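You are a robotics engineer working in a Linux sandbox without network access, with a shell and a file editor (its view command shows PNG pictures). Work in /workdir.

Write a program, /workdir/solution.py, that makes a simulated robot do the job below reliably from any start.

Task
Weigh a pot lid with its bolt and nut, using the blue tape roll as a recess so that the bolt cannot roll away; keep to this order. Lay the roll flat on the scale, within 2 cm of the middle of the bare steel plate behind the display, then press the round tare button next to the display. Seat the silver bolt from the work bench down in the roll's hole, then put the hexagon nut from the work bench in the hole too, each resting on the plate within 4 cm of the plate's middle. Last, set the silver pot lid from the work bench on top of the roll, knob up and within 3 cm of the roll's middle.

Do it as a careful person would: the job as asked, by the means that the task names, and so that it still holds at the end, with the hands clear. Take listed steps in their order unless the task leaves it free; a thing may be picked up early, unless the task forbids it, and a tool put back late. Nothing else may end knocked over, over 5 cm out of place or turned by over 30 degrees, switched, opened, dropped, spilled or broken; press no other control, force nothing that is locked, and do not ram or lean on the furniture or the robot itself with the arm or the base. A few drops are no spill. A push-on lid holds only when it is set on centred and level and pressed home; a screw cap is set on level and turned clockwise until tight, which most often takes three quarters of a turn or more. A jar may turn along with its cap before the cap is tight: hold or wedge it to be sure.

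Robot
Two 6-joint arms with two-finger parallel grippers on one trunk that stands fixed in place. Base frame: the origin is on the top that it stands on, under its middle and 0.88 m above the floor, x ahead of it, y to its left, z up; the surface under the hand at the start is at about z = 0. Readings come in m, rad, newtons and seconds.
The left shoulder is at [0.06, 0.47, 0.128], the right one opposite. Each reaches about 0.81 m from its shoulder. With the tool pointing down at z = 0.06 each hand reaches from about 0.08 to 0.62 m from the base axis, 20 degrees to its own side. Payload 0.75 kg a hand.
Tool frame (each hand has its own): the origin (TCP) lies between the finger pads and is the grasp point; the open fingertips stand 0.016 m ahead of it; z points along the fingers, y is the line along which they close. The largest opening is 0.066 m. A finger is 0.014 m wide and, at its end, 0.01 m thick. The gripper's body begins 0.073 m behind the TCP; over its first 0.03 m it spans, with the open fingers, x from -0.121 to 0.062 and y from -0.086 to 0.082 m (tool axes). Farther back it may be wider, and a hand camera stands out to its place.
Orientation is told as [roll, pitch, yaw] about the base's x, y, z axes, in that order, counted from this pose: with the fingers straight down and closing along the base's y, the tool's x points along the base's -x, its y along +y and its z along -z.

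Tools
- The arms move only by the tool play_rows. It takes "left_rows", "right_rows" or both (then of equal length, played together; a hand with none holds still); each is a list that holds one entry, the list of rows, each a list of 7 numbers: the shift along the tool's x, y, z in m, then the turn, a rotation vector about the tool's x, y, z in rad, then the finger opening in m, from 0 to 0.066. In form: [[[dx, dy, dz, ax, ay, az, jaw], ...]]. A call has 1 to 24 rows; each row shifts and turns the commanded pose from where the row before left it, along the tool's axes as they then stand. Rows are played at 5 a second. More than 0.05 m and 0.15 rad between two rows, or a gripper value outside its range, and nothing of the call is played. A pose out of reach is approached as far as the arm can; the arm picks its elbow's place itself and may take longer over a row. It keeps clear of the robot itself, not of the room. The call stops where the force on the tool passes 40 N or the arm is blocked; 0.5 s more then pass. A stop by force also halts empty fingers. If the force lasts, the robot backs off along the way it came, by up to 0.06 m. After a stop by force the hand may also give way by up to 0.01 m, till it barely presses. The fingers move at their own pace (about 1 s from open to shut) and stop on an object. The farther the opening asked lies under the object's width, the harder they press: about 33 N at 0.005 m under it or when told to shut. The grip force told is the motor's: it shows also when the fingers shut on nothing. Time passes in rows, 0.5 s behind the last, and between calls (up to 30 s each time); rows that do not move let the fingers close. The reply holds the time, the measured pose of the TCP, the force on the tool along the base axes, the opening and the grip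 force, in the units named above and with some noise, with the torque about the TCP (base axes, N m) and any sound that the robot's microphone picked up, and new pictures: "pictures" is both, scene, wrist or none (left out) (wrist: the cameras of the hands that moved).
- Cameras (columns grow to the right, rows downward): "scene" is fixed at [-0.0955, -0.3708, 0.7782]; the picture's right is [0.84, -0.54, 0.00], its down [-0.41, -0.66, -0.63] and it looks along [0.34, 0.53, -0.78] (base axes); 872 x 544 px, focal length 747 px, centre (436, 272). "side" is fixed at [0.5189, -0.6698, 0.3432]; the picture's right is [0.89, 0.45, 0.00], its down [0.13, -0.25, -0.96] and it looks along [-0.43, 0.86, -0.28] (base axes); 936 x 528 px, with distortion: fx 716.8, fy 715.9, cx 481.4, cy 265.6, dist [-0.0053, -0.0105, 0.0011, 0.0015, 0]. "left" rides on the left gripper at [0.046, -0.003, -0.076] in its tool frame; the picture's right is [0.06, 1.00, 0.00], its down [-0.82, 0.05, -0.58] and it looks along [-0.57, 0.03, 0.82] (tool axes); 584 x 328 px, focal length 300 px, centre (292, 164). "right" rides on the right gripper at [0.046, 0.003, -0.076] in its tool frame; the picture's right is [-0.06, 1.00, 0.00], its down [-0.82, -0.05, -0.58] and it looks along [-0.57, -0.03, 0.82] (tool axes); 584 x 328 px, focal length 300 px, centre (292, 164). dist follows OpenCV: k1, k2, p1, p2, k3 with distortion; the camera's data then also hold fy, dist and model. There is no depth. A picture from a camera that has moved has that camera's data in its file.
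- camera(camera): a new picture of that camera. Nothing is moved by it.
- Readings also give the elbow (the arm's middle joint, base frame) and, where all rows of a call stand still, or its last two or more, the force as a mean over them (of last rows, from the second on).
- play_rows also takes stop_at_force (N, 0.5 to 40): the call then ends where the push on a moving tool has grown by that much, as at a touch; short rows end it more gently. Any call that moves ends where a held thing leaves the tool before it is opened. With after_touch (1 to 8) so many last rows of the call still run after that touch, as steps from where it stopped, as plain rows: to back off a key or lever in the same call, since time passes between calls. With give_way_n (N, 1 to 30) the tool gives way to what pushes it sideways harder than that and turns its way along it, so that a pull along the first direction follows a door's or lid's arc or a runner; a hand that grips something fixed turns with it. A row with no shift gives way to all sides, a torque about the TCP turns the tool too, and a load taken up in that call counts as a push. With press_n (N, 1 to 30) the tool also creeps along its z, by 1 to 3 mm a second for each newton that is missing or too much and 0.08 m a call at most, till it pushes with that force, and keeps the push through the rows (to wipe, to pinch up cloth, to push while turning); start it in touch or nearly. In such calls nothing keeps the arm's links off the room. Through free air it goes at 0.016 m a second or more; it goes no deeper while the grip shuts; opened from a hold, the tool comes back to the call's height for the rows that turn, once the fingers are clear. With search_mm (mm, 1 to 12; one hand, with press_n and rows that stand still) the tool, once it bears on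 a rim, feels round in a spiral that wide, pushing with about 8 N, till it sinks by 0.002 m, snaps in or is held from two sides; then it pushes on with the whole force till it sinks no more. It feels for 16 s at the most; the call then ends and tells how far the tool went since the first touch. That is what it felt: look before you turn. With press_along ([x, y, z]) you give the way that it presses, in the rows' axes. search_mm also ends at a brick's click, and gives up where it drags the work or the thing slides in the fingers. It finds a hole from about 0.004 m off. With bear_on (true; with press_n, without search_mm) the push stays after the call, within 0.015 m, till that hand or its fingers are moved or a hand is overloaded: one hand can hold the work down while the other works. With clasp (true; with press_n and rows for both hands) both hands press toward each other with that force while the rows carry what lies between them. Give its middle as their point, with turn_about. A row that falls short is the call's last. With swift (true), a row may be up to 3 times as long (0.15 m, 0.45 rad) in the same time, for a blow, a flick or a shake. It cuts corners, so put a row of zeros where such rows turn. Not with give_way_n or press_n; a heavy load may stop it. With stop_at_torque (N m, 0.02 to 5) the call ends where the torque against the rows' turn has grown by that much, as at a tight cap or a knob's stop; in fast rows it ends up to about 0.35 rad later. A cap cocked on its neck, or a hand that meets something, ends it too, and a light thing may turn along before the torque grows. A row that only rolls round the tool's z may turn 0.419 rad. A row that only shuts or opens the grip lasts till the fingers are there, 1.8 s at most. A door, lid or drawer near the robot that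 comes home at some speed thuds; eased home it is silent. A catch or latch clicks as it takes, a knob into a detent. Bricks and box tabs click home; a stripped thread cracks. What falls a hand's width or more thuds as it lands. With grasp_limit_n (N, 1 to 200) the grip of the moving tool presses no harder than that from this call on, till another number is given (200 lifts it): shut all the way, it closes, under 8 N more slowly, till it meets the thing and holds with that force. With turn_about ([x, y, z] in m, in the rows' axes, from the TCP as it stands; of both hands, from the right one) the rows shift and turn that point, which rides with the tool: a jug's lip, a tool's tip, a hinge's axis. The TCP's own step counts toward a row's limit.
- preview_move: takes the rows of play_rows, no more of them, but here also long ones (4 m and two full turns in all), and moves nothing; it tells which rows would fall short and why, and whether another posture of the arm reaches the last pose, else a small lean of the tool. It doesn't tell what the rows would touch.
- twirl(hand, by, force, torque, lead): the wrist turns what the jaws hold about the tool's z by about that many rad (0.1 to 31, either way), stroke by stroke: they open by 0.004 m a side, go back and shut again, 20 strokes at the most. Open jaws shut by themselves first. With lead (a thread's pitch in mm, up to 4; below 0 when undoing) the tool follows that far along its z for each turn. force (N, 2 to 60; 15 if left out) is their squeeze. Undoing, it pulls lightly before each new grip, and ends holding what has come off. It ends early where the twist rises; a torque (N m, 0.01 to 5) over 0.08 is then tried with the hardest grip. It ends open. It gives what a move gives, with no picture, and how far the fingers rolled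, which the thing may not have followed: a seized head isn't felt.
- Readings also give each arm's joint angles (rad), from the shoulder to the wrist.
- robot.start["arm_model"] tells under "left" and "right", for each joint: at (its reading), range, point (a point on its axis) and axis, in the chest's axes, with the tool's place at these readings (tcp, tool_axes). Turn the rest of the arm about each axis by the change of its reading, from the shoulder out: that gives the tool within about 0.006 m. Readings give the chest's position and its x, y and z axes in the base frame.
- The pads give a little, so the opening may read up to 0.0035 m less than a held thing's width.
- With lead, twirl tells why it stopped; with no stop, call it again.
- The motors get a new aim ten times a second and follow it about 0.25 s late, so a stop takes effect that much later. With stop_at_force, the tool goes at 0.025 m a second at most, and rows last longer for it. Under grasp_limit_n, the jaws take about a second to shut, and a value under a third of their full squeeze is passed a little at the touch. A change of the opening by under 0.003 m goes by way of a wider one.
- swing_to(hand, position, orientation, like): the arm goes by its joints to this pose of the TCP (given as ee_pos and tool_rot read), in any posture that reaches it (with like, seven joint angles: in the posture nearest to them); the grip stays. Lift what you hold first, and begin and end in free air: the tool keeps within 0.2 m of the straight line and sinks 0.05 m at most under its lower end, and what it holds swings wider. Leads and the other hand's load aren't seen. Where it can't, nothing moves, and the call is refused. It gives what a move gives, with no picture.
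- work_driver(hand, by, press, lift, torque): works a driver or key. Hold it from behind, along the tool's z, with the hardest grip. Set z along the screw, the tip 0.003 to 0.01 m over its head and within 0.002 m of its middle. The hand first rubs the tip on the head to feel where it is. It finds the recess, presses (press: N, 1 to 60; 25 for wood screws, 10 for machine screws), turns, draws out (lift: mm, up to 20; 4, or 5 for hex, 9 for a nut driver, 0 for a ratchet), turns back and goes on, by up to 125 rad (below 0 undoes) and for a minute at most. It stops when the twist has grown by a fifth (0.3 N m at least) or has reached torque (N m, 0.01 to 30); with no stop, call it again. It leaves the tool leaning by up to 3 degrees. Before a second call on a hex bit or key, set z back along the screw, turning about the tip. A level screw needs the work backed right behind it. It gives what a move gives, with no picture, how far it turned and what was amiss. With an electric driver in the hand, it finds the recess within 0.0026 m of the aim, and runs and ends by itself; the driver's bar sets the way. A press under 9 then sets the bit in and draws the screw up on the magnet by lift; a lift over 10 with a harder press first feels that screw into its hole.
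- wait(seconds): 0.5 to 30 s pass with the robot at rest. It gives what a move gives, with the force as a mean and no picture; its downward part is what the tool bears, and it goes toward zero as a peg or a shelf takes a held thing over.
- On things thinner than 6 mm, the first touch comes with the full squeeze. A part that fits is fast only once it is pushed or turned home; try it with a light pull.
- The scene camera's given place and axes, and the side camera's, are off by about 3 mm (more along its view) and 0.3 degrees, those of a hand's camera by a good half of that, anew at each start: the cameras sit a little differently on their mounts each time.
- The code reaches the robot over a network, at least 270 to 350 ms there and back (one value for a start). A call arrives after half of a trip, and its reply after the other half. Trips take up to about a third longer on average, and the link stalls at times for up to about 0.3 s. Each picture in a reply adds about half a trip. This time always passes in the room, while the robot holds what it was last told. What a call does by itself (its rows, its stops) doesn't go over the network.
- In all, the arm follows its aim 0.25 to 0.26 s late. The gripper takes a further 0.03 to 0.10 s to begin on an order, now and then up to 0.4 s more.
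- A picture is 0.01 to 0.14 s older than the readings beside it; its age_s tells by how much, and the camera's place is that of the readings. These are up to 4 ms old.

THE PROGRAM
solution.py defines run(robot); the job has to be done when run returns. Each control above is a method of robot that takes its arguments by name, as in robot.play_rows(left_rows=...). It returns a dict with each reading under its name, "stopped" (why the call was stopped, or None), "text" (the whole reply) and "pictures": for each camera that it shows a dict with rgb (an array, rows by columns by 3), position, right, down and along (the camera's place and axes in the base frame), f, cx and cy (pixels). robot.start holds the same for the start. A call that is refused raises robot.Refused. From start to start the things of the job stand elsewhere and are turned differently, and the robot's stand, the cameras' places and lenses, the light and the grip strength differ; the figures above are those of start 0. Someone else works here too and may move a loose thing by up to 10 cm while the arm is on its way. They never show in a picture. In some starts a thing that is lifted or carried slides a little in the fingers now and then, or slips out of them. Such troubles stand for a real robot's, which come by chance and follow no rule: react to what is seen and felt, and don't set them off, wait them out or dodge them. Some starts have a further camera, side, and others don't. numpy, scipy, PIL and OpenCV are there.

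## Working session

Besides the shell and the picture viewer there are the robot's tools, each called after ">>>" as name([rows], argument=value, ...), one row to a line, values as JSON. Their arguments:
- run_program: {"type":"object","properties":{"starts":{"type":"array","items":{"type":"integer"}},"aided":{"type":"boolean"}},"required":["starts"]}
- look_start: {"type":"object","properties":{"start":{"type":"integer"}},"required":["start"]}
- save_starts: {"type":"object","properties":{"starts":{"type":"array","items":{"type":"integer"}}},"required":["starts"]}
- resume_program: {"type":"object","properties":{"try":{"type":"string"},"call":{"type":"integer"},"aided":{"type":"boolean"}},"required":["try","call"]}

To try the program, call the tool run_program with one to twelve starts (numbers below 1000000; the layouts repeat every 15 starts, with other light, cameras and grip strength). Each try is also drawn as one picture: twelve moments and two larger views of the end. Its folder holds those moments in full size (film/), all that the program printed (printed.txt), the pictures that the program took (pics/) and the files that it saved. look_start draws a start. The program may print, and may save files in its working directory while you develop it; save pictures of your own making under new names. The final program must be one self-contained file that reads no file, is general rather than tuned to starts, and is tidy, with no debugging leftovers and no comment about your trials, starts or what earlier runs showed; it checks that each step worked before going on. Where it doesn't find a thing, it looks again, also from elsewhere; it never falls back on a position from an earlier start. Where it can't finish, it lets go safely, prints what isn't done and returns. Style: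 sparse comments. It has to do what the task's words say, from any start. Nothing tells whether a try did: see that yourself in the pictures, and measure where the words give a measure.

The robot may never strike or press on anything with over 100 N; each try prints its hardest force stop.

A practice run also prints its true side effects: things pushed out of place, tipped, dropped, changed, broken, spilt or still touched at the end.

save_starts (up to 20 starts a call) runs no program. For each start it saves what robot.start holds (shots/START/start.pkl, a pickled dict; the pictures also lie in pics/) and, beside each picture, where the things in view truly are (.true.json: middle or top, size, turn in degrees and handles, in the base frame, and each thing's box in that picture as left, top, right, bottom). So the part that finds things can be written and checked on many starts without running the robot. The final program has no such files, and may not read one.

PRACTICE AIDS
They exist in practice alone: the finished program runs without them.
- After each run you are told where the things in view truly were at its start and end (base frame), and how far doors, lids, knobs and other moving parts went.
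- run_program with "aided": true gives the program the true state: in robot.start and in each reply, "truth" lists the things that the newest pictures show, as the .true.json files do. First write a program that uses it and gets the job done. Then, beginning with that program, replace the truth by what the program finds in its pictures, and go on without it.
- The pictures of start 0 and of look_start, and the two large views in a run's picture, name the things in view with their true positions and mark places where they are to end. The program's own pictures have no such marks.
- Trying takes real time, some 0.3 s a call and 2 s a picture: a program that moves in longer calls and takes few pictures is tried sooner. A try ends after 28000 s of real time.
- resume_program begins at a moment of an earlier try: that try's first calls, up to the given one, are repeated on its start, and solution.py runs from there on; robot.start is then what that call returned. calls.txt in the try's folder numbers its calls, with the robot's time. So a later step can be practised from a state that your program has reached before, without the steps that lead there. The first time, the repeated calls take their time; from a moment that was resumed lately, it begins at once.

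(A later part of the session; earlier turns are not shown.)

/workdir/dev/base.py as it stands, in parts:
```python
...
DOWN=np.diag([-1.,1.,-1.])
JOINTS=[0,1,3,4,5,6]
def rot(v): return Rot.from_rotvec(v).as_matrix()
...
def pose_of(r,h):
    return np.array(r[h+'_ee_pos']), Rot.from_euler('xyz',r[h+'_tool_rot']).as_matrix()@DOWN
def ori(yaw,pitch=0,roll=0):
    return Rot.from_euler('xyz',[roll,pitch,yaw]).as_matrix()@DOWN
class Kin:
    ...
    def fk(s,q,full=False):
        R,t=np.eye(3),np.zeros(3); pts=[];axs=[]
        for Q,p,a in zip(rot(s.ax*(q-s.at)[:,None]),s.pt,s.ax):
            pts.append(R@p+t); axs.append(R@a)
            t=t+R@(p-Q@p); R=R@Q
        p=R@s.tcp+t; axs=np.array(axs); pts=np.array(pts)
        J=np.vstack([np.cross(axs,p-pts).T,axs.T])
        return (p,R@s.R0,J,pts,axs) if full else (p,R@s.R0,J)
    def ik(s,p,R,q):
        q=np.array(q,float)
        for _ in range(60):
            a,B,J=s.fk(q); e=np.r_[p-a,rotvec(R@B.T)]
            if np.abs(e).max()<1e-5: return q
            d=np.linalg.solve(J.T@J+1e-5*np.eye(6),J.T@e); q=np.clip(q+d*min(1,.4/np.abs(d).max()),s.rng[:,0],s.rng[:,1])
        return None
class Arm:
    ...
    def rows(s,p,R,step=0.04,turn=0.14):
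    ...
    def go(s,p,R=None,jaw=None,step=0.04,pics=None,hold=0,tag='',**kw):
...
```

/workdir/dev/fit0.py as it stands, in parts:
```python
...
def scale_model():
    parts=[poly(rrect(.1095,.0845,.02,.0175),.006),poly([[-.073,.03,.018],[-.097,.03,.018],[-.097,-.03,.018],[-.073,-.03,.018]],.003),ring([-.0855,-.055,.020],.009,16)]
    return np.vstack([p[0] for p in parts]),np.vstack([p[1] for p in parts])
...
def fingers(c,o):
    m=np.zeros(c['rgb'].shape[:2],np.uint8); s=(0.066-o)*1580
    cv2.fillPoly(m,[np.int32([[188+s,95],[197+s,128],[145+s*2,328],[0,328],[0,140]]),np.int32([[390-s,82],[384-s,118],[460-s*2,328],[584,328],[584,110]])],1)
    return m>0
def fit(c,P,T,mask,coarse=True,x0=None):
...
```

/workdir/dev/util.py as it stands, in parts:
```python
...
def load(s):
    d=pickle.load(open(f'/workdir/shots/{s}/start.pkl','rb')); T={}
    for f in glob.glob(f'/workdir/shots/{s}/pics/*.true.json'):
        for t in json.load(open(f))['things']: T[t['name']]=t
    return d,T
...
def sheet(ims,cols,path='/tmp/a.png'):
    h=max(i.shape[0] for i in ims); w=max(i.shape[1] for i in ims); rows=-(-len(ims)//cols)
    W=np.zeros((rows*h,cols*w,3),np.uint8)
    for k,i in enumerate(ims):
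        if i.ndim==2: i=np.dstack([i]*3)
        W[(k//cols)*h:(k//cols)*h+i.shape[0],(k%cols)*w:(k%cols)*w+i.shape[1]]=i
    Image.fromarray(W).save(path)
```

```bash
cd /workdir/dev; cat > an1.py <<'E'
from fit0 import *
from base import *
import glob
np.set_printoptions(linewidth=200,suppress=True)
out={}
for f in sorted(glob.glob('../runs/003_*/log.pkl')):
    D=pickle.load(open(f,'rb')); s=int(f.split('start')[1].split('/')[0]); _,TT=load(s)
    P,T=scale_model(); P=P+[.305,TT['kitchen scale']['centre'][1],0]
    for h in('right','left'):
        K=Kin(D['start'],h); x0=None; rows=[]
        for r in D['log']:
            if r['h']!=h or r['tag']!='scale': continue
            c=r['pictures'][h]; sc,x,e=fit(c,P,T,fingers(c,.066))
            p,R=pose_of(r,h); dR=rot(x[:3]); tcp=c['position']+x[3:]+dR@(p-c['position'])
            q=np.array(r[h+'_joint angles'])[JOINTS]
            rows.append((q,p,R,x[:3],tcp-p,sc,e))
            if s in(1,2,3): print(s,h,q.round(2),'n %.0f e %.2f'%(sc,e),'rot',np.degrees(x[:3]).round(1),'tcp',((tcp-p)*1000).round(1))
        out[s,h]=(K,rows)
pickle.dump(out,open('err.pkl','wb'))
E
python3 an1.py
```

```text
1 right [ 1.2  -0.02  1.64 -0.01  1.54  1.2 ] n 150 e 0.27 rot [-0.4  1.1 -2.2] tcp [ 6.4 -9.6  4.7]
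1 right [ 1.09  0.12  1.64 -0.01  1.39  0.59] n 130 e 0.30 rot [-0.5  1.4 -2.2] tcp [ 5.4 -5.   3.6]
1 right [ 0.96  0.17  1.64 -0.01  1.34 -0.14] n 102 e 0.39 rot [-0.4  1.7 -2.3] tcp [ 5.9 -3.7  2.7]
1 right [ 0.92  0.22  1.65 -0.02  1.18 -0.68] n 73 e 0.52 rot [-0.4  1.4 -2.5] tcp [ 2.8 -3.   2.4]
1 right [ 0.98  0.31  1.64 -0.    1.    0.17] n 48 e 0.21 rot [-0.   2.  -1.2] tcp [ 3.6 -5.9  2.8]
1 right [ 1.15  0.32  1.62 -0.01  1.24  1.15] n 117 e 0.33 rot [-0.8  1.1 -1.8] tcp [ 5.4 -3.3  4. ]
1 right [ 1.13  0.42  1.28 -0.01  1.45  1.72] n 107 e 0.29 rot [-0.9  1.4 -2.1] tcp [ 4.8 -3.9  3.5]
1 left [1.31 0.57 0.75 0.   1.82 1.3 ] n 169 e 0.30 rot [-2.6 -0.5 -2.1] tcp [-4.8 -5.4 -2.5]
1 left [ 1.23  0.71  0.7  -0.    1.73  0.73] n 135 e 0.31 rot [-2.6 -0.5 -2.2] tcp [-3.1 -6.5 -2.8]
1 left [1.13 0.72 0.76 0.   1.66 0.03] n 94 e 0.50 rot [-3.2 -0.5 -2.3] tcp [ 0.2 -6.3 -3.3]
1 left [ 1.09  0.72  0.8   0.    1.5  -0.51] n 68 e 0.42 rot [-2.4 -0.1 -2.8] tcp [ 1.9 -8.9 -2.1]
1 left [1.12 0.89 0.6  0.   1.45 0.32] n 47 e 0.30 rot [-2.9 -1.  -3. ] tcp [-2.3 -3.6  0.1]
1 left [ 1.26  1.    0.34 -0.    1.79  1.26] n 135 e 0.37 rot [-2.6 -0.5 -2.8] tcp [-3.1 -7.5 -3.1]
1 left [1.24 0.91 0.5  0.   1.45 1.83] n 130 e 0.38 rot [-1.6 -0.4 -2.2] tcp [-5.4 -7.1 -1.4]
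2 right [ 1.24  0.13  1.43 -0.01  1.58  1.24] n 167 e 0.29 rot [ 1.5 -2.7  2.7] tcp [-3.   8.6  0.4]
2 right [ 1.14  0.26  1.44 -0.01  1.44  0.65] n 107 e 0.25 rot [ 1.4 -2.6  3. ] tcp [-3.2  8.9  1.5]
2 right [ 1.02  0.3   1.44 -0.01  1.39 -0.07] n 100 e 0.36 rot [ 1.1 -2.4  3.2] tcp [-0.9  7.9  0.3]
2 right [ 0.98  0.34  1.46 -0.01  1.23 -0.62] n 67 e 0.50 rot [ 0.6 -3.2  3.2] tcp [-4.   8.   1.3]
2 right [ 1.03  0.45  1.41 -0.    1.09  0.22] n 47 e 0.21 rot [ 1.3 -2.6  4.1] tcp [-4.   6.5  2.8]
2 right [ 1.19  0.44  1.39 -0.01  1.32  1.19] n 137 e 0.33 rot [ 1.2 -2.6  3.3] tcp [-4.3  9.9  0.3]
2 right [ 1.17  0.61  0.97 -0.    1.57  1.76] n 130 e 0.37 rot [ 1.2 -2.7  2.4] tcp [-3.5  9.6  0.1]
2 left [ 1.28  0.34  1.11 -0.    1.68  1.28] n 161 e 0.29 rot [1.1 2.9 0.6] tcp [ 8.7 12.8  2.8]
2 left [ 1.2   0.47  1.11 -0.01  1.55  0.7 ] n 159 e 0.33 rot [1.1 3.4 0.8] tcp [8.1 9.8 3.8]
2 left [ 1.09  0.48  1.14 -0.    1.49 -0.  ] n 97 e 0.46 rot [0.4 3.8 0.7] tcp [7.1 9.1 2.2]
2 left [ 1.04  0.53  1.15 -0.    1.36 -0.56] n 64 e 0.44 rot [0.6 3.5 0.8] tcp [3.8 7.9 2.5]
2 left [ 1.09  0.64  1.07 -0.    1.23  0.28] n 47 e 0.27 rot [0.3 3.4 1.1] tcp [6.3 9.6 2.4]
2 left [ 1.24  0.65  1.01 -0.01  1.48  1.23] n 80 e 0.42 rot [0.9 1.4 0.5] tcp [-1.5 10.9  4.3]
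2 left [ 1.21  0.83  0.56 -0.    1.65  1.8 ] n 96 e 0.30 rot [1.9 3.5 0.8] tcp [10.3  9.6  3.4]
3 right [ 1.24  0.13  1.44 -0.01  1.58  1.24] n 160 e 0.27 rot [ 2.1 -1.3  2.9] tcp [-0.3  6.2 -0.4]
3 right [ 1.14  0.27  1.43 -0.01  1.44  0.65] n 93 e 0.21 rot [ 1.8 -1.3  2.9] tcp [-0.6  8.4 -0. ]
3 right [ 1.02  0.3   1.45 -0.01  1.38 -0.07] n 98 e 0.33 rot [ 1.8 -1.2  3.2] tcp [ 1.   8.7 -0.7]
3 right [ 0.98  0.34  1.46 -0.02  1.23 -0.62] n 74 e 0.50 rot [ 1.3 -1.9  3. ] tcp [-1.6  9.8  0.8]
3 right [ 1.03  0.44  1.42 -0.01  1.08  0.22] n 48 e 0.27 rot [ 1.9 -1.6  3.6] tcp [-1.3  7.2  2.3]
3 right [ 1.2   0.44  1.38 -0.02  1.32  1.19] n 136 e 0.29 rot [ 1.8 -1.1  3.1] tcp [-1.7  8.3  0.4]
3 right [ 1.17  0.61  0.97 -0.01  1.57  1.76] n 126 e 0.39 rot [ 1.8 -1.2  2.6] tcp [-1.9  6.9  0.2]
3 left [ 1.28  0.34  1.12 -0.    1.67  1.28] n 156 e 0.29 rot [ 1.5 -0.   3.4] tcp [ 7.8  7.2 -1.3]
3 left [ 1.19  0.47  1.11 -0.01  1.56  0.7 ] n 145 e 0.31 rot [1.7 0.2 3.3] tcp [ 7.3  6.1 -0.3]
3 left [ 1.09  0.48  1.15 -0.    1.49 -0.01] n 100 e 0.43 rot [1.7 0.7 2.9] tcp [ 8.8  4.9 -0.9]
3 left [ 1.05  0.52  1.15 -0.    1.35 -0.55] n 73 e 0.38 rot [1.2 1.2 2.8] tcp [ 7.7  4.4 -2.5]
3 left [ 1.09  0.64  1.07 -0.    1.23  0.28] n 48 e 0.27 rot [0.4 1.4 2.5] tcp [ 7.1  7.7 -1.8]
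3 left [ 1.24  0.65  1.   -0.01  1.48  1.23] n 97 e 0.26 rot [1.6 0.4 3.4] tcp [ 6.6  6.2 -0.2]
3 left [ 1.21  0.83  0.56 -0.    1.64  1.8 ] n 89 e 0.27 rot [1.9 0.9 3.7] tcp [ 6.5  5.4 -1.3]
```

```bash
cd /workdir/dev; cat > an2.py <<'E'
from base import *
import glob, cv2
from PIL import Image
np.set_printoptions(linewidth=200,suppress=True)
X=[]
for f in sorted(glob.glob('../runs/003_*/log.pkl')):
    D=pickle.load(open(f,'rb'))
    for h in('right','left'):
        K=Kin(D['start'],h); prev=K.at; Y=[]
        for r in D['log']:
            if r['h']!=h: continue
            q=np.array(r[h+'_joint angles'])[JOINTS]
            p,R=pose_of(r,h)
            Y.append(np.r_[r['cq']-prev,q-r['cq'],(K.fk(q)[0]-p)*1000]); prev=r['cq']
        Y=np.array(Y); X.append(Y)
        print(f[8:20],h,'+',np.array([np.median(Y[Y[:,j]>.05,6+j]) for j in range(6)]).round(3),'-',np.array([np.median(Y[Y[:,j]<-.05,6+j]) for j in range(6)]).round(3),Y[:,12:].mean(0).round(1))
X=np.vstack(X)
im=np.full((600,1500,3),255,np.uint8)
for j in range(6):
    cx,cy=250+500*(j%3),150+300*(j//3)
    cv2.line(im,(cx-240,cy),(cx+240,cy),(0,0,0)); cv2.line(im,(cx,cy-140),(cx,cy+140),(0,0,0))
    for k in(-.02,-.01,.01,.02): cv2.line(im,(cx-240,int(cy-k*4000)),(cx+240,int(cy-k*4000)),(200,200,200))
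    for a,b in zip(X[:,j],X[:,6+j]): cv2.circle(im,(int(cx+np.clip(a*500,-240,240)),int(cy-b*4000)),2,(255,0,0),-1)
Image.fromarray(im).save('/tmp/a.png')
E
python3 an2.py 2>/dev/null
```

```text
003_start1/l right + [ 0.    -0.006 -0.01     nan -0.003 -0.002] - [0.007 0.016 0.013   nan 0.01  0.006] [-0.1 -0.   0. ]
003_start1/l left + [-0.005 -0.019 -0.006    nan -0.008 -0.007] - [0.001 0.015 0.013   nan 0.005 0.003] [-0.2  0.   0.1]
003_start10/ right + [-0.001 -0.012 -0.006    nan -0.006 -0.001] - [0.005 0.012 0.015   nan 0.005 0.008] [ 0.1 -0.1 -0.1]
003_start10/ left + [ 0.001 -0.021 -0.003    nan -0.013 -0.005] - [0.003 0.019 0.017   nan 0.    0.008] [ 0.   0.1 -0. ]
003_start11/ right + [ 0.    -0.009 -0.005    nan -0.008 -0.001] - [0.004 0.02  0.013   nan 0.005 0.005] [-0.  0.  0.]
003_start11/ left + [-0.003 -0.015 -0.009    nan -0.012 -0.006] - [0.003 0.01  0.022   nan 0.005 0.002] [ 0.  -0.   0.2]
003_start2/l right + [-0.003 -0.012 -0.005    nan -0.004 -0.004] - [0.005 0.017 0.009   nan 0.002 0.008] [ 0.1 -0.2  0.1]
003_start2/l left + [-0.001 -0.016 -0.002    nan -0.004 -0.006] - [0.002 0.012 0.007   nan 0.007 0.007] [0.  0.  0.2]
003_start3/l right + [ 0.001 -0.009 -0.002    nan -0.005  0.   ] - [0.01  0.006 0.013   nan 0.002 0.012] [-0.1  0.2  0.2]
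003_start3/l left + [-0.005 -0.019  0.       nan -0.005 -0.005] - [0.003 0.01  0.007   nan 0.003 0.008] [-0.2  0.2  0.2]
003_start4/l right + [-0.001 -0.01  -0.006    nan -0.011 -0.002] - [0.012 0.018 0.013   nan 0.008 0.01 ] [ 0.  -0.2 -0.2]
003_start4/l left + [ 0.005 -0.009 -0.006    nan -0.013 -0.008] - [ 0.001  0.017 -0.004    nan  0.004  0.003] [ 0.1 -0.1 -0.2]
003_start5/l right + [ 0.    -0.009 -0.005    nan -0.01  -0.002] - [0.005 0.013 0.012   nan 0.004 0.009] [ 0.  -0.2  0. ]
003_start5/l left + [-0.001 -0.012 -0.       nan -0.006 -0.003] - [-0.001  0.015  0.008    nan  0.007  0.003] [ 0.2 -0.1 -0.1]
003_start9/l right + [-0.001 -0.013 -0.008    nan -0.008 -0.001] - [0.004 0.01  0.017   nan 0.006 0.007] [ 0.2 -0.3  0.1]
003_start9/l left + [ 0.002 -0.015 -0.005    nan -0.004 -0.005] - [0.002 0.012 0.009   nan 0.004 0.003] [ 0.2 -0.2  0.1]
```

View /tmp/a.png

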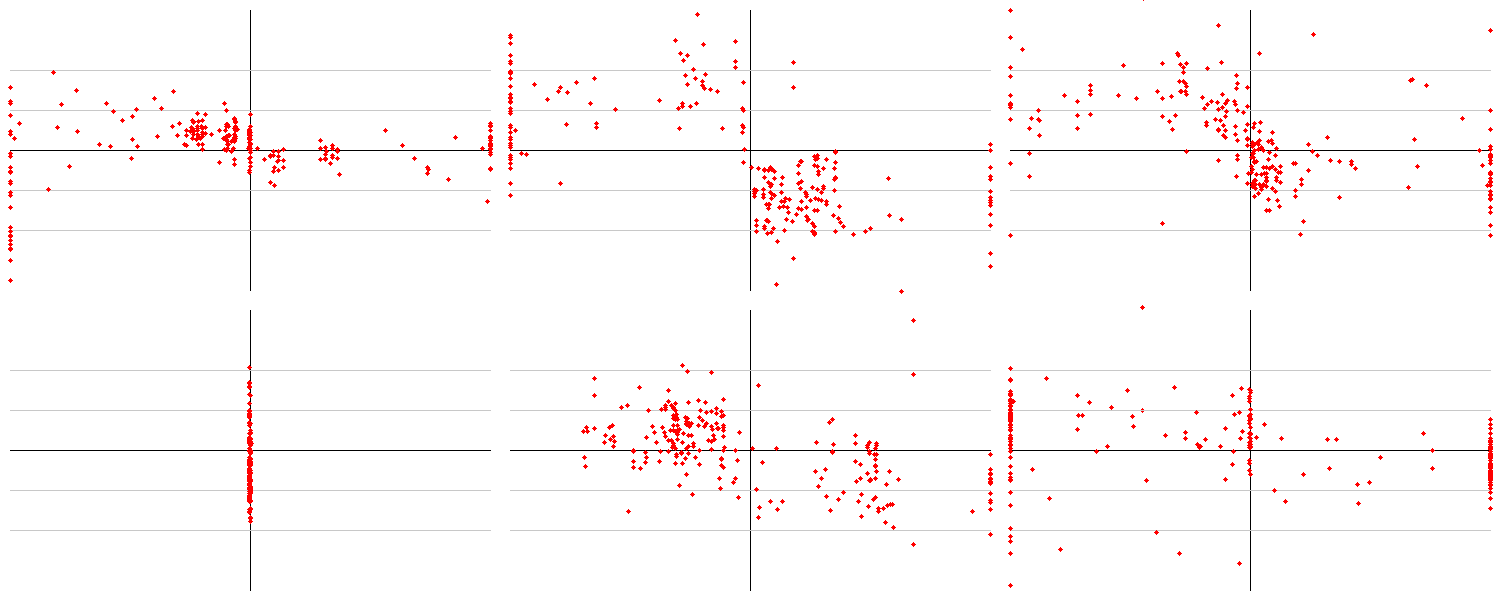

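```bash
cd /workdir/dev; cat > an3.py <<'E'
from fit0 import *
from base import *
np.set_printoptions(linewidth=200,suppress=True)
out=pickle.load(open('err.pkl','rb'))
for (s,h),(K,rows) in out.items():
    A=[];b=[];W=[]
    for q,p,R,r,t,n,e in rows:
        J=K.fk(q)[2]
        M=np.zeros((6,6)); M[:3,:3]=R; M[3:,3:]=R
        A.append(np.hstack([J,M,np.eye(6)[:,:3]])); b.append(np.r_[t,r]); w=(n/150)**1.5
        W.append(np.r_[[w/.001]*3,[w/.003]*3])
    A=np.vstack(A);b=np.concatenate(b);W=np.concatenate(W)
    pr=1/np.r_[[.04]*6,[.002]*3,[.003]*3,[.0005]*3]
    x=least_squares(lambda x:np.r_[(A@x-b)*W,x*pr],np.zeros(15),loss='soft_l1').x
    res=(A@x-b).reshape(-1,6); good=np.array([r[5]>90 for r in rows])
    print(s,h,'dq',np.degrees(x[:6]).round(1),'mount',(x[6:9]*1e3).round(1),'res mm',(np.sqrt((res[good,:3]**2).mean(0))*1e3).round(1),'deg',np.degrees(np.sqrt((res[good,3:]**2).mean(0))).round(2), 'mean',(b.reshape(-1,6)[good].mean(0)*[1e3,1e3,1e3,57,57,57]).round(1))
E
python3 an3.py
python3 - <<'E'
import sys; sys.path.insert(0,'/workdir/dev')
from util import *
ims=[]
for s in [1,2,3,4,5,9,10,11]:
    D=pickle.load(open(f'/workdir/runs/003_start{s}/log.pkl','rb'))
    for tag in ['nut','bolt']:
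        for r in D['log']:
            if r['tag']==tag and r.get('pictures'):
                t=[t for t in r['truth'] if t['name']==tag]
                im=r['pictures'][r['h']]['rgb']
                ims.append(im[:150,170:420] if True else im)
sheet(ims,6)
E
```

```text
1 right dq [-1.2  0.2 -1.1  0.9  2.   0.8] mount [-1.2 -1.3  0. ] res mm [1.1 2.5 0.6] deg [0.18 0.16 0.25] mean [ 5.6 -5.1  3.7 -0.6  1.3 -2.1]
1 left dq [ 0.4 -0.6  1.4  0.6 -3.3 -1.8] mount [0.6 2.6 0.6] res mm [0.6 0.5 0.5] deg [0.34 0.23 0.24] mean [-3.3 -6.5 -2.6 -2.5 -0.5 -2.3]
10 right dq [-0.6 -0.5  0.4  1.5 -0.3 -1.3] mount [-0.2  0.2  0.4] res mm [0.6 0.6 0.5] deg [0.17 0.22 0.13] mean [-0.5 -0.3  0.9  0.9  1.2  0.3]
10 left dq [ 0.5  0.8 -1.1 -2.1  0.4 -1.2] mount [ 2.1  0.3 -0.1] res mm [0.9 1.  0.5] deg [0.14 0.26 0.13] mean [ 1.4 -0.7 -2.2  0.9 -2.  -1.3]
11 right dq [ 0.1 -0.  -0.4 -0.4 -0.4  1.7] mount [-0.3 -0.5  0.2] res mm [0.8 0.8 0.5] deg [0.18 0.17 0.21] mean [ 2.4  2.3  2.1  0.7 -0.7 -1.7]
11 left dq [-1.3 -0.2 -0.6  1.9  1.3 -2.9] mount [ 0.4  1.6 -0.1] res mm [0.8 1.6 0.8] deg [0.4  0.2  0.26] mean [ 2.4  4.3  4.4 -0.2  1.9 -1.4]
2 right dq [ 1.5 -0.1  0.1 -1.9 -2.1 -1.2] mount [0.9 0.7 0.2] res mm [0.7 0.4 0.5] deg [0.11 0.16 0.18] mean [-3.   9.   0.5  1.3 -2.6  2.9]
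2 left dq [-2.1 -0.3 -0.1  2.6  2.6 -1.3] mount [-3.4  0.5 -0. ] res mm [0.8 2.6 0.7] deg [0.46 0.36 0.24] mean [ 8.6 10.3  3.   1.1  3.4  0.7]
3 right dq [ 0.8 -0.3  0.4 -0.4 -2.3 -2. ] mount [-1.3 -0.4  0.6] res mm [0.5 0.6 0.4] deg [0.11 0.14 0.16] mean [-0.7  7.7 -0.1  1.9 -1.2  2.9]
3 left dq [-0.7  0.6 -0.8 -0.4  1.9  2.6] mount [-1.3  1.3  0.1] res mm [1.1 0.8 0.7] deg [0.1  0.15 0.21] mean [ 7.6  6.1 -0.7  1.6  0.3  3.3]
4 right dq [ 0.9 -0.2 -0.2 -0.8 -1.5 -0.4] mount [ 3.   1.4 -0.4] res mm [1.9 4.8 5.2] deg [2.68 1.11 0.16] mean [-2.5  9.7  1.   0.3 -1.2  1.5]
4 left dq [-1.1 -0.6  0.6  3.1 -0.6  1.7] mount [2.  0.8 0.2] res mm [0.8 0.4 0.7] deg [0.08 0.28 0.16] mean [-0.7  1.1  2.3 -1.6  2.5  2.2]
5 right dq [-1.9 -0.5  0.   4.9  1.  -1.5] mount [-0.  -1.3  0.2] res mm [0.7 0.5 0.4] deg [0.13 0.12 0.16] mean [-2.6 -3.8  3.5  1.4  4.7 -1. ]
5 left dq [-0.5  0.1  0.   0.5  0.2  5.4] mount [-0.4  0.5  0.5] res mm [0.5 1.2 0.4] deg [0.26 0.21 0.18] mean [ 2.9  1.5 -1.4 -0.   0.6  5.9]
9 right dq [-1.9 -0.3 -0.2  3.6  0.9 -1.8] mount [-1.  -0.2  0. ] res mm [0.7 1.4 0.8] deg [0.28 0.07 0.2 ] mean [ 2.3 -3.   2.8  1.   3.3 -0.6]
9 left dq [-0.4  0.5 -1.  -0.5  1.8  1.1] mount [ 0.1 -0.1 -0.2] res mm [0.6 1.8 0.5] deg [0.23 0.19 0.27] mean [ 4.2  3.4  1.7  1.3 -0.1  1.6]
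```

View /tmp/a.png

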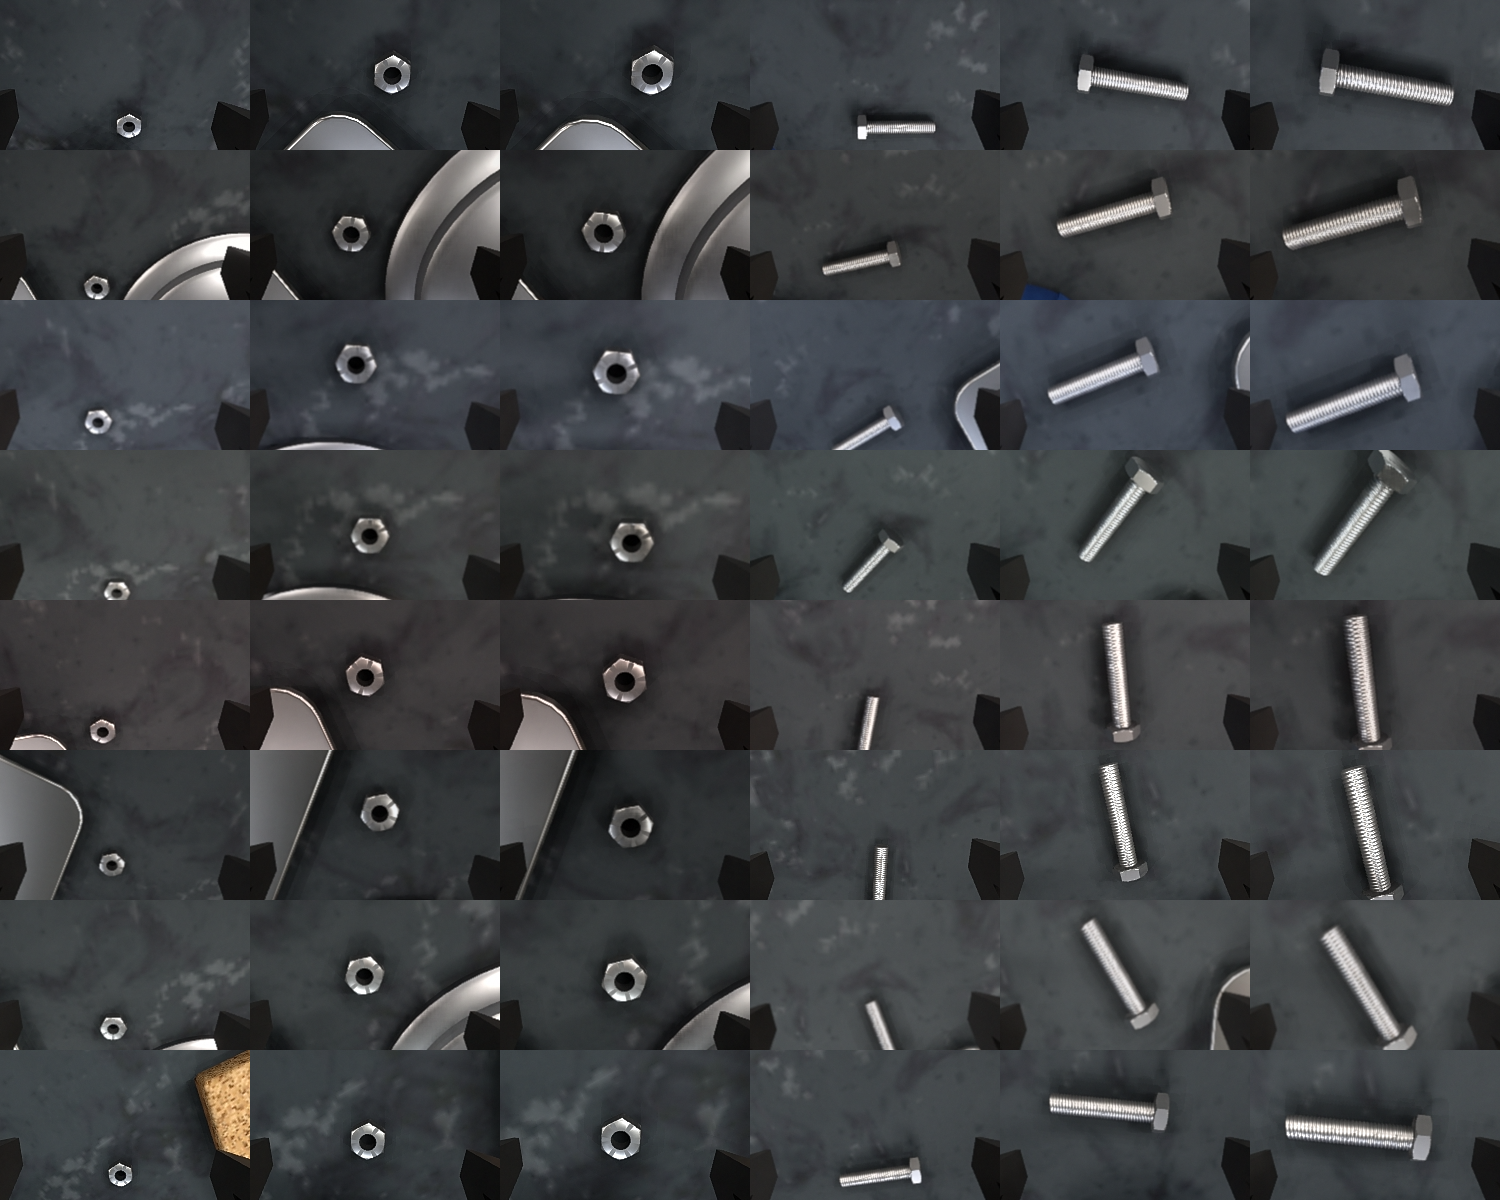

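```bash
cd /workdir
cat dev/base.py > solution.py; cat >> solution.py <<'E'
def sync(A,p,R):
    e=Rot.from_matrix(R@DOWN).as_euler('xyz')
    q=A.k.ik(np.array(p),R,A.q); like=np.zeros(7); like[JOINTS]=q
    A.r=A.robot.swing_to(hand=A.h,position=list(map(float,p)),orientation=list(map(float,e)),like=list(map(float,like)))
    A.p,A.R,A.q=np.array(p),R,q
    print('swing',A.r['time'],A.r['stopped'],(np.array(A.r[A.h+'_joint angles'])[JOINTS]-q).round(3))
def run(robot):
    L,A=Arm(robot,'left'),Arm(robot,'right')
    sync(L,[0.22,0.42,0.28],ori(0))
    sync(A,[0.36,-0.40,0.25],ori(0))
    pics=[]
    for yaw,jaw in[(np.radians(30),0),(np.radians(30),.02),(np.radians(120),.02)]:
        A.go([0.385,-0.44,0.27],ori(yaw),jaw=jaw); pics.append((A.r,robot.camera(camera='side')))
    A.go([0.2,-0.3,0.12],ori(0.5),jaw=.03)
    for p in([0.16,-0.2,0.08],[0.2,0.03,0.08]):
        A.go(p,ori(0.5)); q0=A.q.copy(); 
        base=q0.copy()
        seq=[.04,.04,.043,.046,.05,.045,.04,.035,.03,.025,.02,.015,.01,.005,0,-.01,-.01,-.01,.0,.01,.02,.03,0,.03,-.03]
        for d in seq:
            pp,R,_=A.k.fk(base+d*np.array([.5,-1,-1,1,1,1])); A.go(pp,R,tag='stair')
            print('%.3f'%d,((np.array(A.r['right_joint angles'])[JOINTS]-base)*np.array([1,-1,-1,1,1,1])*1000).round(0))
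    A.go([0.15,-0.25,0.08],ori(0.5))
    for z in [.05,.04]+list(np.arange(.034,-.005,-.003))+[.01,.02,.03,.05]:
        r=A.go([0.15,-0.25,z],tag='touch'); print('%.3f'%z,r['right_ee_pos'],r['right_tool_rot'],r['right_contact_force'])
    pickle.dump(dict(start=robot.start,log=A.log,pics=pics),open('log.pkl','wb'))
E
```

```text
(no output)
```

>>> run_program(starts=[0], aided=true)

```text
start 0: the program ran to its end; ended at 99 s after 81 calls; force stops 2, the hardest at 52 N; side effects: none; picture: runs/004_start0/film.png
truly, at the start (base frame, m): masking tape middle [0.34, -0.16, 0.013], turned -90.0 degrees; kitchen scale pan top [0.323, 0.019, 0.018], turned -90.0 degrees; kitchen scale tare button middle [0.219, -0.036, 0.019], slid to -0.0 (shut 0.0, open 0.002); bolt middle [0.228, -0.146, 0.009], turned 22.0 degrees; nut middle [0.237, 0.224, 0.004], turned 120.0 degrees; metal lid middle [0.35, 0.22, 0.031], turned -90.0 degrees; kitchen scale middle [0.305, 0.019, 0.009], turned -90.0 degrees; copper drum middle [0.588, -0.139, 0.072], turned -70.0 degrees; sanding block middle [0.27, 0.37, 0.015], turned -10.0 degrees; hand brush middle [0.4, 0.47, 0.039], turned -87.0 degrees
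truly, at the end (base frame, m): masking tape middle [0.34, -0.16, 0.013], turned -90.0 degrees; kitchen scale pan top [0.322, 0.018, 0.018], turned -89.0 degrees; kitchen scale tare button middle [0.219, -0.04, 0.019], slid to -0.0 (shut 0.0, open 0.002); bolt middle [0.228, -0.146, 0.009], turned 22.0 degrees; nut middle [0.237, 0.224, 0.004], turned 120.0 degrees; metal lid middle [0.35, 0.22, 0.031], turned -90.0 degrees; sanding block middle [0.27, 0.37, 0.015], turned -10.0 degrees; polish tin middle [0.265, 0.52, 0.014], turned -80.0 degrees; hand brush middle [0.4, 0.47, 0.039], turned -87.0 degrees; kitchen scale middle [0.304, 0.017, 0.009], turned -89.0 degrees; degreaser bottle trigger middle [0.375, 0.709, 0.18], turned to -0.0 degrees (shut 0.0, open 20.0); degreaser bottle middle [0.385, 0.68, 0.112], turned -70.0 degrees; index card middle [0.25, 0.7, 0.001], turned -86.0 degrees; ink pad middle [0.143, 0.725, 0.008], turned 0.0 degrees; copper drum middle [0.6, 0.49, 0.072], turned -90.0 degrees
truly, parts that move: kitchen scale tare button slides from 0 (shut) to 2 (open) mm: -0 at the start, -0 to -0 on the way, -0 at the end; degreaser bottle trigger turns from 0 (shut) to 20 (open) degrees: -0 at the start, -0 to -0 on the way, -0 at the end
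.1
left_joint angles: [0.302, -0.607, 0.0, 1.944, 0.002, 1.813, 0.3]
left_elbow: [-0.0582, 0.5051, 0.4109]
right_ee_pos: [0.1499, -0.2514, 0.0174]
right_tool_rot: [0.0, 0.0, 0.503]
right_contact_force: [0.6, -6.1, 4.2]
right_ft_torque: [0.54, -0.04, 0.01]
right_opening: 0.0312
right_grip_force: 0.0
right_joint angles: [1.182, -0.105, 0.0, 2.477, 0.0, 0.77, 0.677]
right_elbow: [0.0722, -0.4448, 0.4311]
right joints allow a turn about the tool's z of: [2.269, -3.665]
chest position: [-0.0, -0.0, 0.1279]
chest axes: [[1.0, 0.0, 0.0001], [0.0, 1.0, -0.0001], [-0.0001, 0.0001, 1.0]]
stops so far: 1, the hardest at 52 N
stopped in row 1 (right hand): the force on the tool passed its limit at 52 N (the readings are from after the stop); the commanded pose is now the measured one
0.007 [0.1499, -0.2514, 0.0174] [0.0, 0.0, 0.503] [0.6, -6.1, 4.2]
0.004 [0.1489, -0.2482, 0.0171] [0.012, -0.005, 0.504] [-3.1, -4.1, 11.9]
0.001 [0.1488, -0.2478, 0.017] [0.014, -0.005, 0.508] [-6.5, -6.1, 26.2]
stopped in row 1 (right hand): the force on the tool passed its limit at 45 N (the readings are from after the stop); the commanded pose is now the measured one time: 93.9
left_ee_pos: [0.22, 0.4198, 0.2778]
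left_tool_rot: [0.002, 0.01, -0.002]
left_contact_force: [1.3, -0.6, -0.1]
left_ft_torque: [0.02, 0.0, 0.01]
left_opening: 0.066
left_grip_force: 0.1
left_joint angles: [0.302, -0.607, 0.0, 1.944, 0.002, 1.813, 0.3]
left_elbow: [-0.0582, 0.5051, 0.4109]
right_ee_pos: [0.1493, -0.2486, 0.0171]
right_tool_rot: [0.01, -0.005, 0.51]
right_contact_force: [0.4, -5.7, 5.3]
right_ft_torque: [0.52, -0.03, -0.02]
right_opening: 0.0314
right_grip_force: 0.1
right_joint angles: [1.183, -0.105, 0.0, 2.478, 0.009, 0.757, 0.667]
right_elbow: [0.0722, -0.4448, 0.4311]
right joints allow a turn about the tool's z of: [2.269, -3.665]
chest position: [-0.0, -0.0, 0.1279]
chest axes: [[1.0, 0.0, 0.0001], [0.0, 1.0, -0.0001], [-0.0001, 0.0001, 1.0]]
stops so far: 2, the hardest at 52 N
stopped in row 1 (right hand): the force on the tool passed its limit at 45 N (the readings are from after the stop); the commanded pose is now the measured one
-0.002 [0.1493, -0.2486, 0.0171] [0.01, -0.005, 0.51] [0.4, -5.7, 5.3]
0.010 [0.1471, -0.2513, 0.0238] [0.007, 0.007, 0.51] [0.5, 1.8, -9.3]
0.020 [0.1471, -0.2518, 0.0324] [0.007, 0.009, 0.51] [-1.2, 0.2, -10.5]
0.030 [0.1465, -0.2524, 0.0427] [0.007, 0.009, 0.51] [-0.3, -0.2, -10.9]
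0.050 [0.1471, -0.2526, 0.0631] [0.007, 0.009, 0.508] [-0.8, 0.5, -9.2]
```

```bash
cd /workdir; grep -E '^(swing|-?0\.[0-9]{3} )' runs/004_start0/printed.txt | cut -c1-110 | head -66; cd dev; python3 -c "
from util import *
D=pickle.load(open('../runs/004_start0/log.pkl','rb'))
print([ (r['right_ee_pos'][2]) for r in D['log'] if r['tag']=='stair'][25:])
print(D['pics'][0][1].keys())
sheet([p[1]['pictures']['side']['rgb'][:,200:760] for p in D['pics']],3)"
```

```text
swing 1.9 None [ 0.004  0.017 -0.001 -0.    -0.008  0.003]
swing 3.8 None [ 0.001  0.028 -0.001  0.002 -0.     0.001]
0.040 [21. 11. 27. 34. 35. 37.]
0.040 [23. 13. 28. 36. 37. 39.]
0.043 [23. 13. 32. 43. 41. 41.]
0.046 [23. 14. 35. 43. 46. 42.]
0.050 [25. 20. 41. 46. 49. 49.]
0.045 [25. 20. 41. 46. 49. 49.]
0.040 [25. 20. 41. 43. 46. 44.]
0.035 [21. 20. 39. 41. 42. 34.]
0.030 [20. 21. 32. 30. 34. 37.]
0.025 [16. 21. 27. 29. 30. 27.]
0.020 [14. 20. 20. 20. 23. 25.]
0.015 [ 7. 14. 20. 20. 21. 11.]
0.010 [ 7. 13. 13. 13. 16. 13.]
0.005 [ 6.  6.  9.  6. 11.  9.]
0.000 [ 4.  0.  2. -1.  6.  4.]
-0.010 [ -3. -10.  -5.  -8.   0.  -6.]
-0.010 [ -3. -10.  -5.  -8.   0.  -6.]
-0.010 [ -3. -10.  -7.  -8.  -1.  -6.]
0.000 [ -3. -10.  -7.  -3.   2.  -3.]
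0.010 [  2. -10.  -5.   8.   7.   6.]
0.020 [ 6. -6.  7. 16. 21. 13.]
0.030 [14.  2. 16. 23. 28. 27.]
0.000 [ 0.  2.  0.  4.  0. -1.]
0.030 [ 9.  2. 18. 23. 27. 22.]
-0.030 [-12. -29. -31. -25. -31. -27.]
0.040 [16.  1.  6. 34. 23. 34.]
0.040 [18.  1.  8. 34. 24. 34.]
0.043 [20.  1. 16. 41. 31. 41.]
0.046 [23.  3. 27. 41. 42. 44.]
0.050 [23.  3. 32. 46. 45. 44.]
0.045 [23.  5. 32. 46. 42. 43.]
0.040 [21.  5. 32. 44. 42. 43.]
0.035 [18.  5. 29. 34. 33. 39.]
0.030 [14.  5. 22. 34. 26. 27.]
0.025 [14.  5. 22. 27. 26. 27.]
0.020 [11.  5. 20. 25. 23. 25.]
0.015 [ 8.  5.  9. 22. 12. 16.]
0.010 [ 4.  5.  6. 16. 11. 13.]
0.005 [ 4.  1.  3.  8. 11.  6.]
0.000 [ 1. -4. -4.  1.  2.  2.]
-0.010 [ -3. -11. -17. -10. -12.  -6.]
-0.010 [ -3. -11. -17. -10. -14.  -6.]
-0.010 [ -3. -11. -18. -10. -14.  -6.]
0.000 [ -3. -11. -15.  -6.  -0.  -6.]
0.010 [  4. -11.  -1.   2.  11.   6.]
0.020 [  8. -11.   4.  13.  16.  16.]
0.030 [ 14. -11.  13.  25.  24.  29.]
0.000 [ -1. -11.  11.   6.  12.   2.]
0.030 [ 11. -11.  15.  27.  24.  29.]
-0.030 [-17. -37. -24. -27. -23. -33.]
0.050 [0.149, -0.251, 0.0532] [-0.002, 0.0, 0.499] [0.0, 2.5, 6.5]
0.040 [0.1491, -0.2509, 0.0414] [-0.002, 0.0, 0.499] [1.1, 2.3, 6.8]
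0.034 [0.1491, -0.2506, 0.0353] [-0.002, 0.0, 0.499] [0.8, 2.4, 7.0]
0.031 [0.1494, -0.2507, 0.0321] [-0.002, 0.0, 0.499] [-0.2, 1.4, 7.8]
0.028 [0.1497, -0.2506, 0.0289] [-0.002, 0.0, 0.499] [1.0, 2.3, 7.3]
0.025 [0.15, -0.2503, 0.0266] [-0.002, 0.0, 0.499] [0.6, 2.5, 7.3]
0.022 [0.1498, -0.2505, 0.024] [-0.002, 0.0, 0.499] [1.0, 2.4, 7.8]
0.019 [0.1495, -0.2511, 0.0209] [0.0, 0.0, 0.499] [0.0, 1.9, 7.2]
0.016 [0.1495, -0.2509, 0.0176] [-0.002, 0.0, 0.499] [-0.2, 2.1, 7.6]
0.013 [0.1494, -0.2507, 0.0173] [0.0, 0.0, 0.499] [-0.5, -1.9, 20.1]
0.010 [0.1492, -0.2504, 0.0171] [0.004, -0.002, 0.501] [-4.1, -5.0, 36.2]
0.007 [0.1499, -0.2514, 0.0174] [0.0, 0.0, 0.503] [0.6, -6.1, 4.2]
0.004 [0.1489, -0.2482, 0.0171] [0.012, -0.005, 0.504] [-3.1, -4.1, 11.9]
0.001 [0.1488, -0.2478, 0.017] [0.014, -0.005, 0.508] [-6.5, -6.1, 26.2]
[0.0823, 0.0839, 0.0864, 0.0899, 0.0917, 0.0923, 0.0924, 0.0913, 0.09, 0.0899, 0.0892, 0.086, 0.0846, 0.0816, 0.0772, 0.0703, 0.0698, 0.0694, 0.0699, 0.0742, 0.0757, 0.0785, 0.0783, 0.0792, 0.0542]
dict_keys(['stopped', 'text', 'taken', 'truth', 'pictures'])
```

View /tmp/a.png

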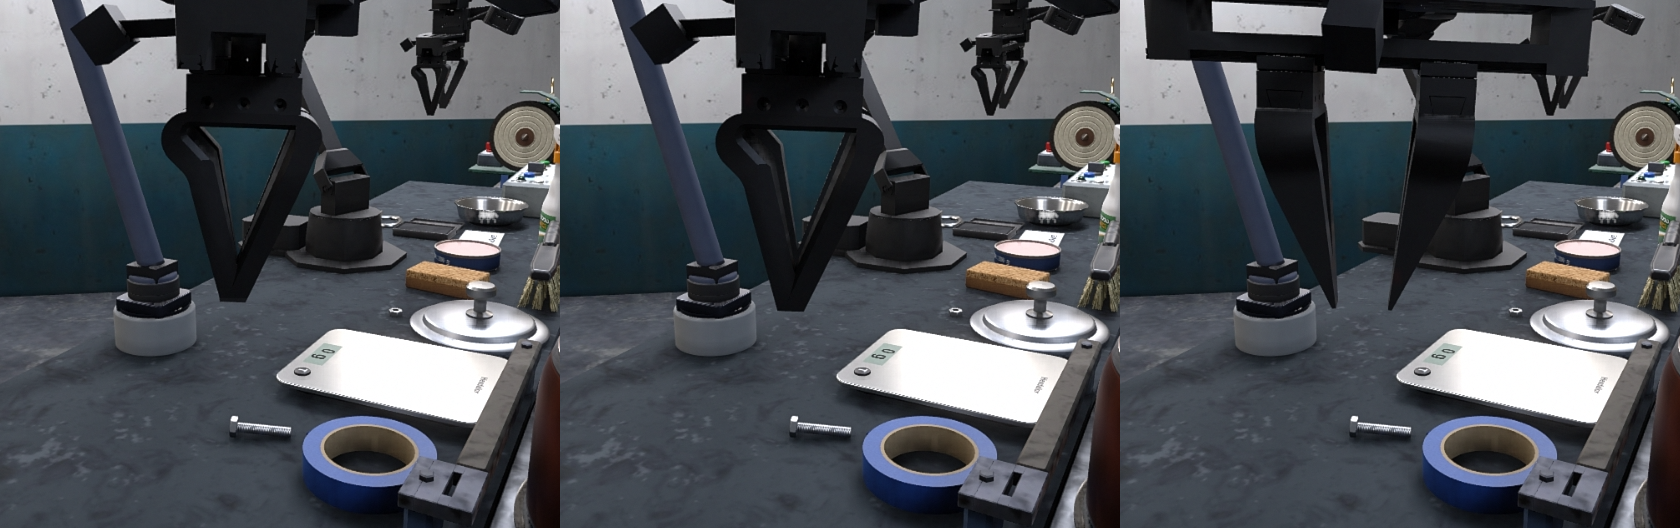

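```bash
cd /workdir/dev
python3 - <<'E'
from util import *
ims=[]
for s in [1,3,5,9]:
    D=pickle.load(open(f'/workdir/runs/003_start{s}/log.pkl','rb'))
    L=[r for r in D['log'] if r['tag']=='metal lid']; Rr=[r for r in D['log'] if r['tag']=='masking tape']
    ims+=[L[0]['pictures']['left']['rgb'],L[1]['pictures']['left']['rgb'],Rr[s%2]['pictures']['right']['rgb']]
sheet(ims[:9],3)
E
```

```text
(no output)
```

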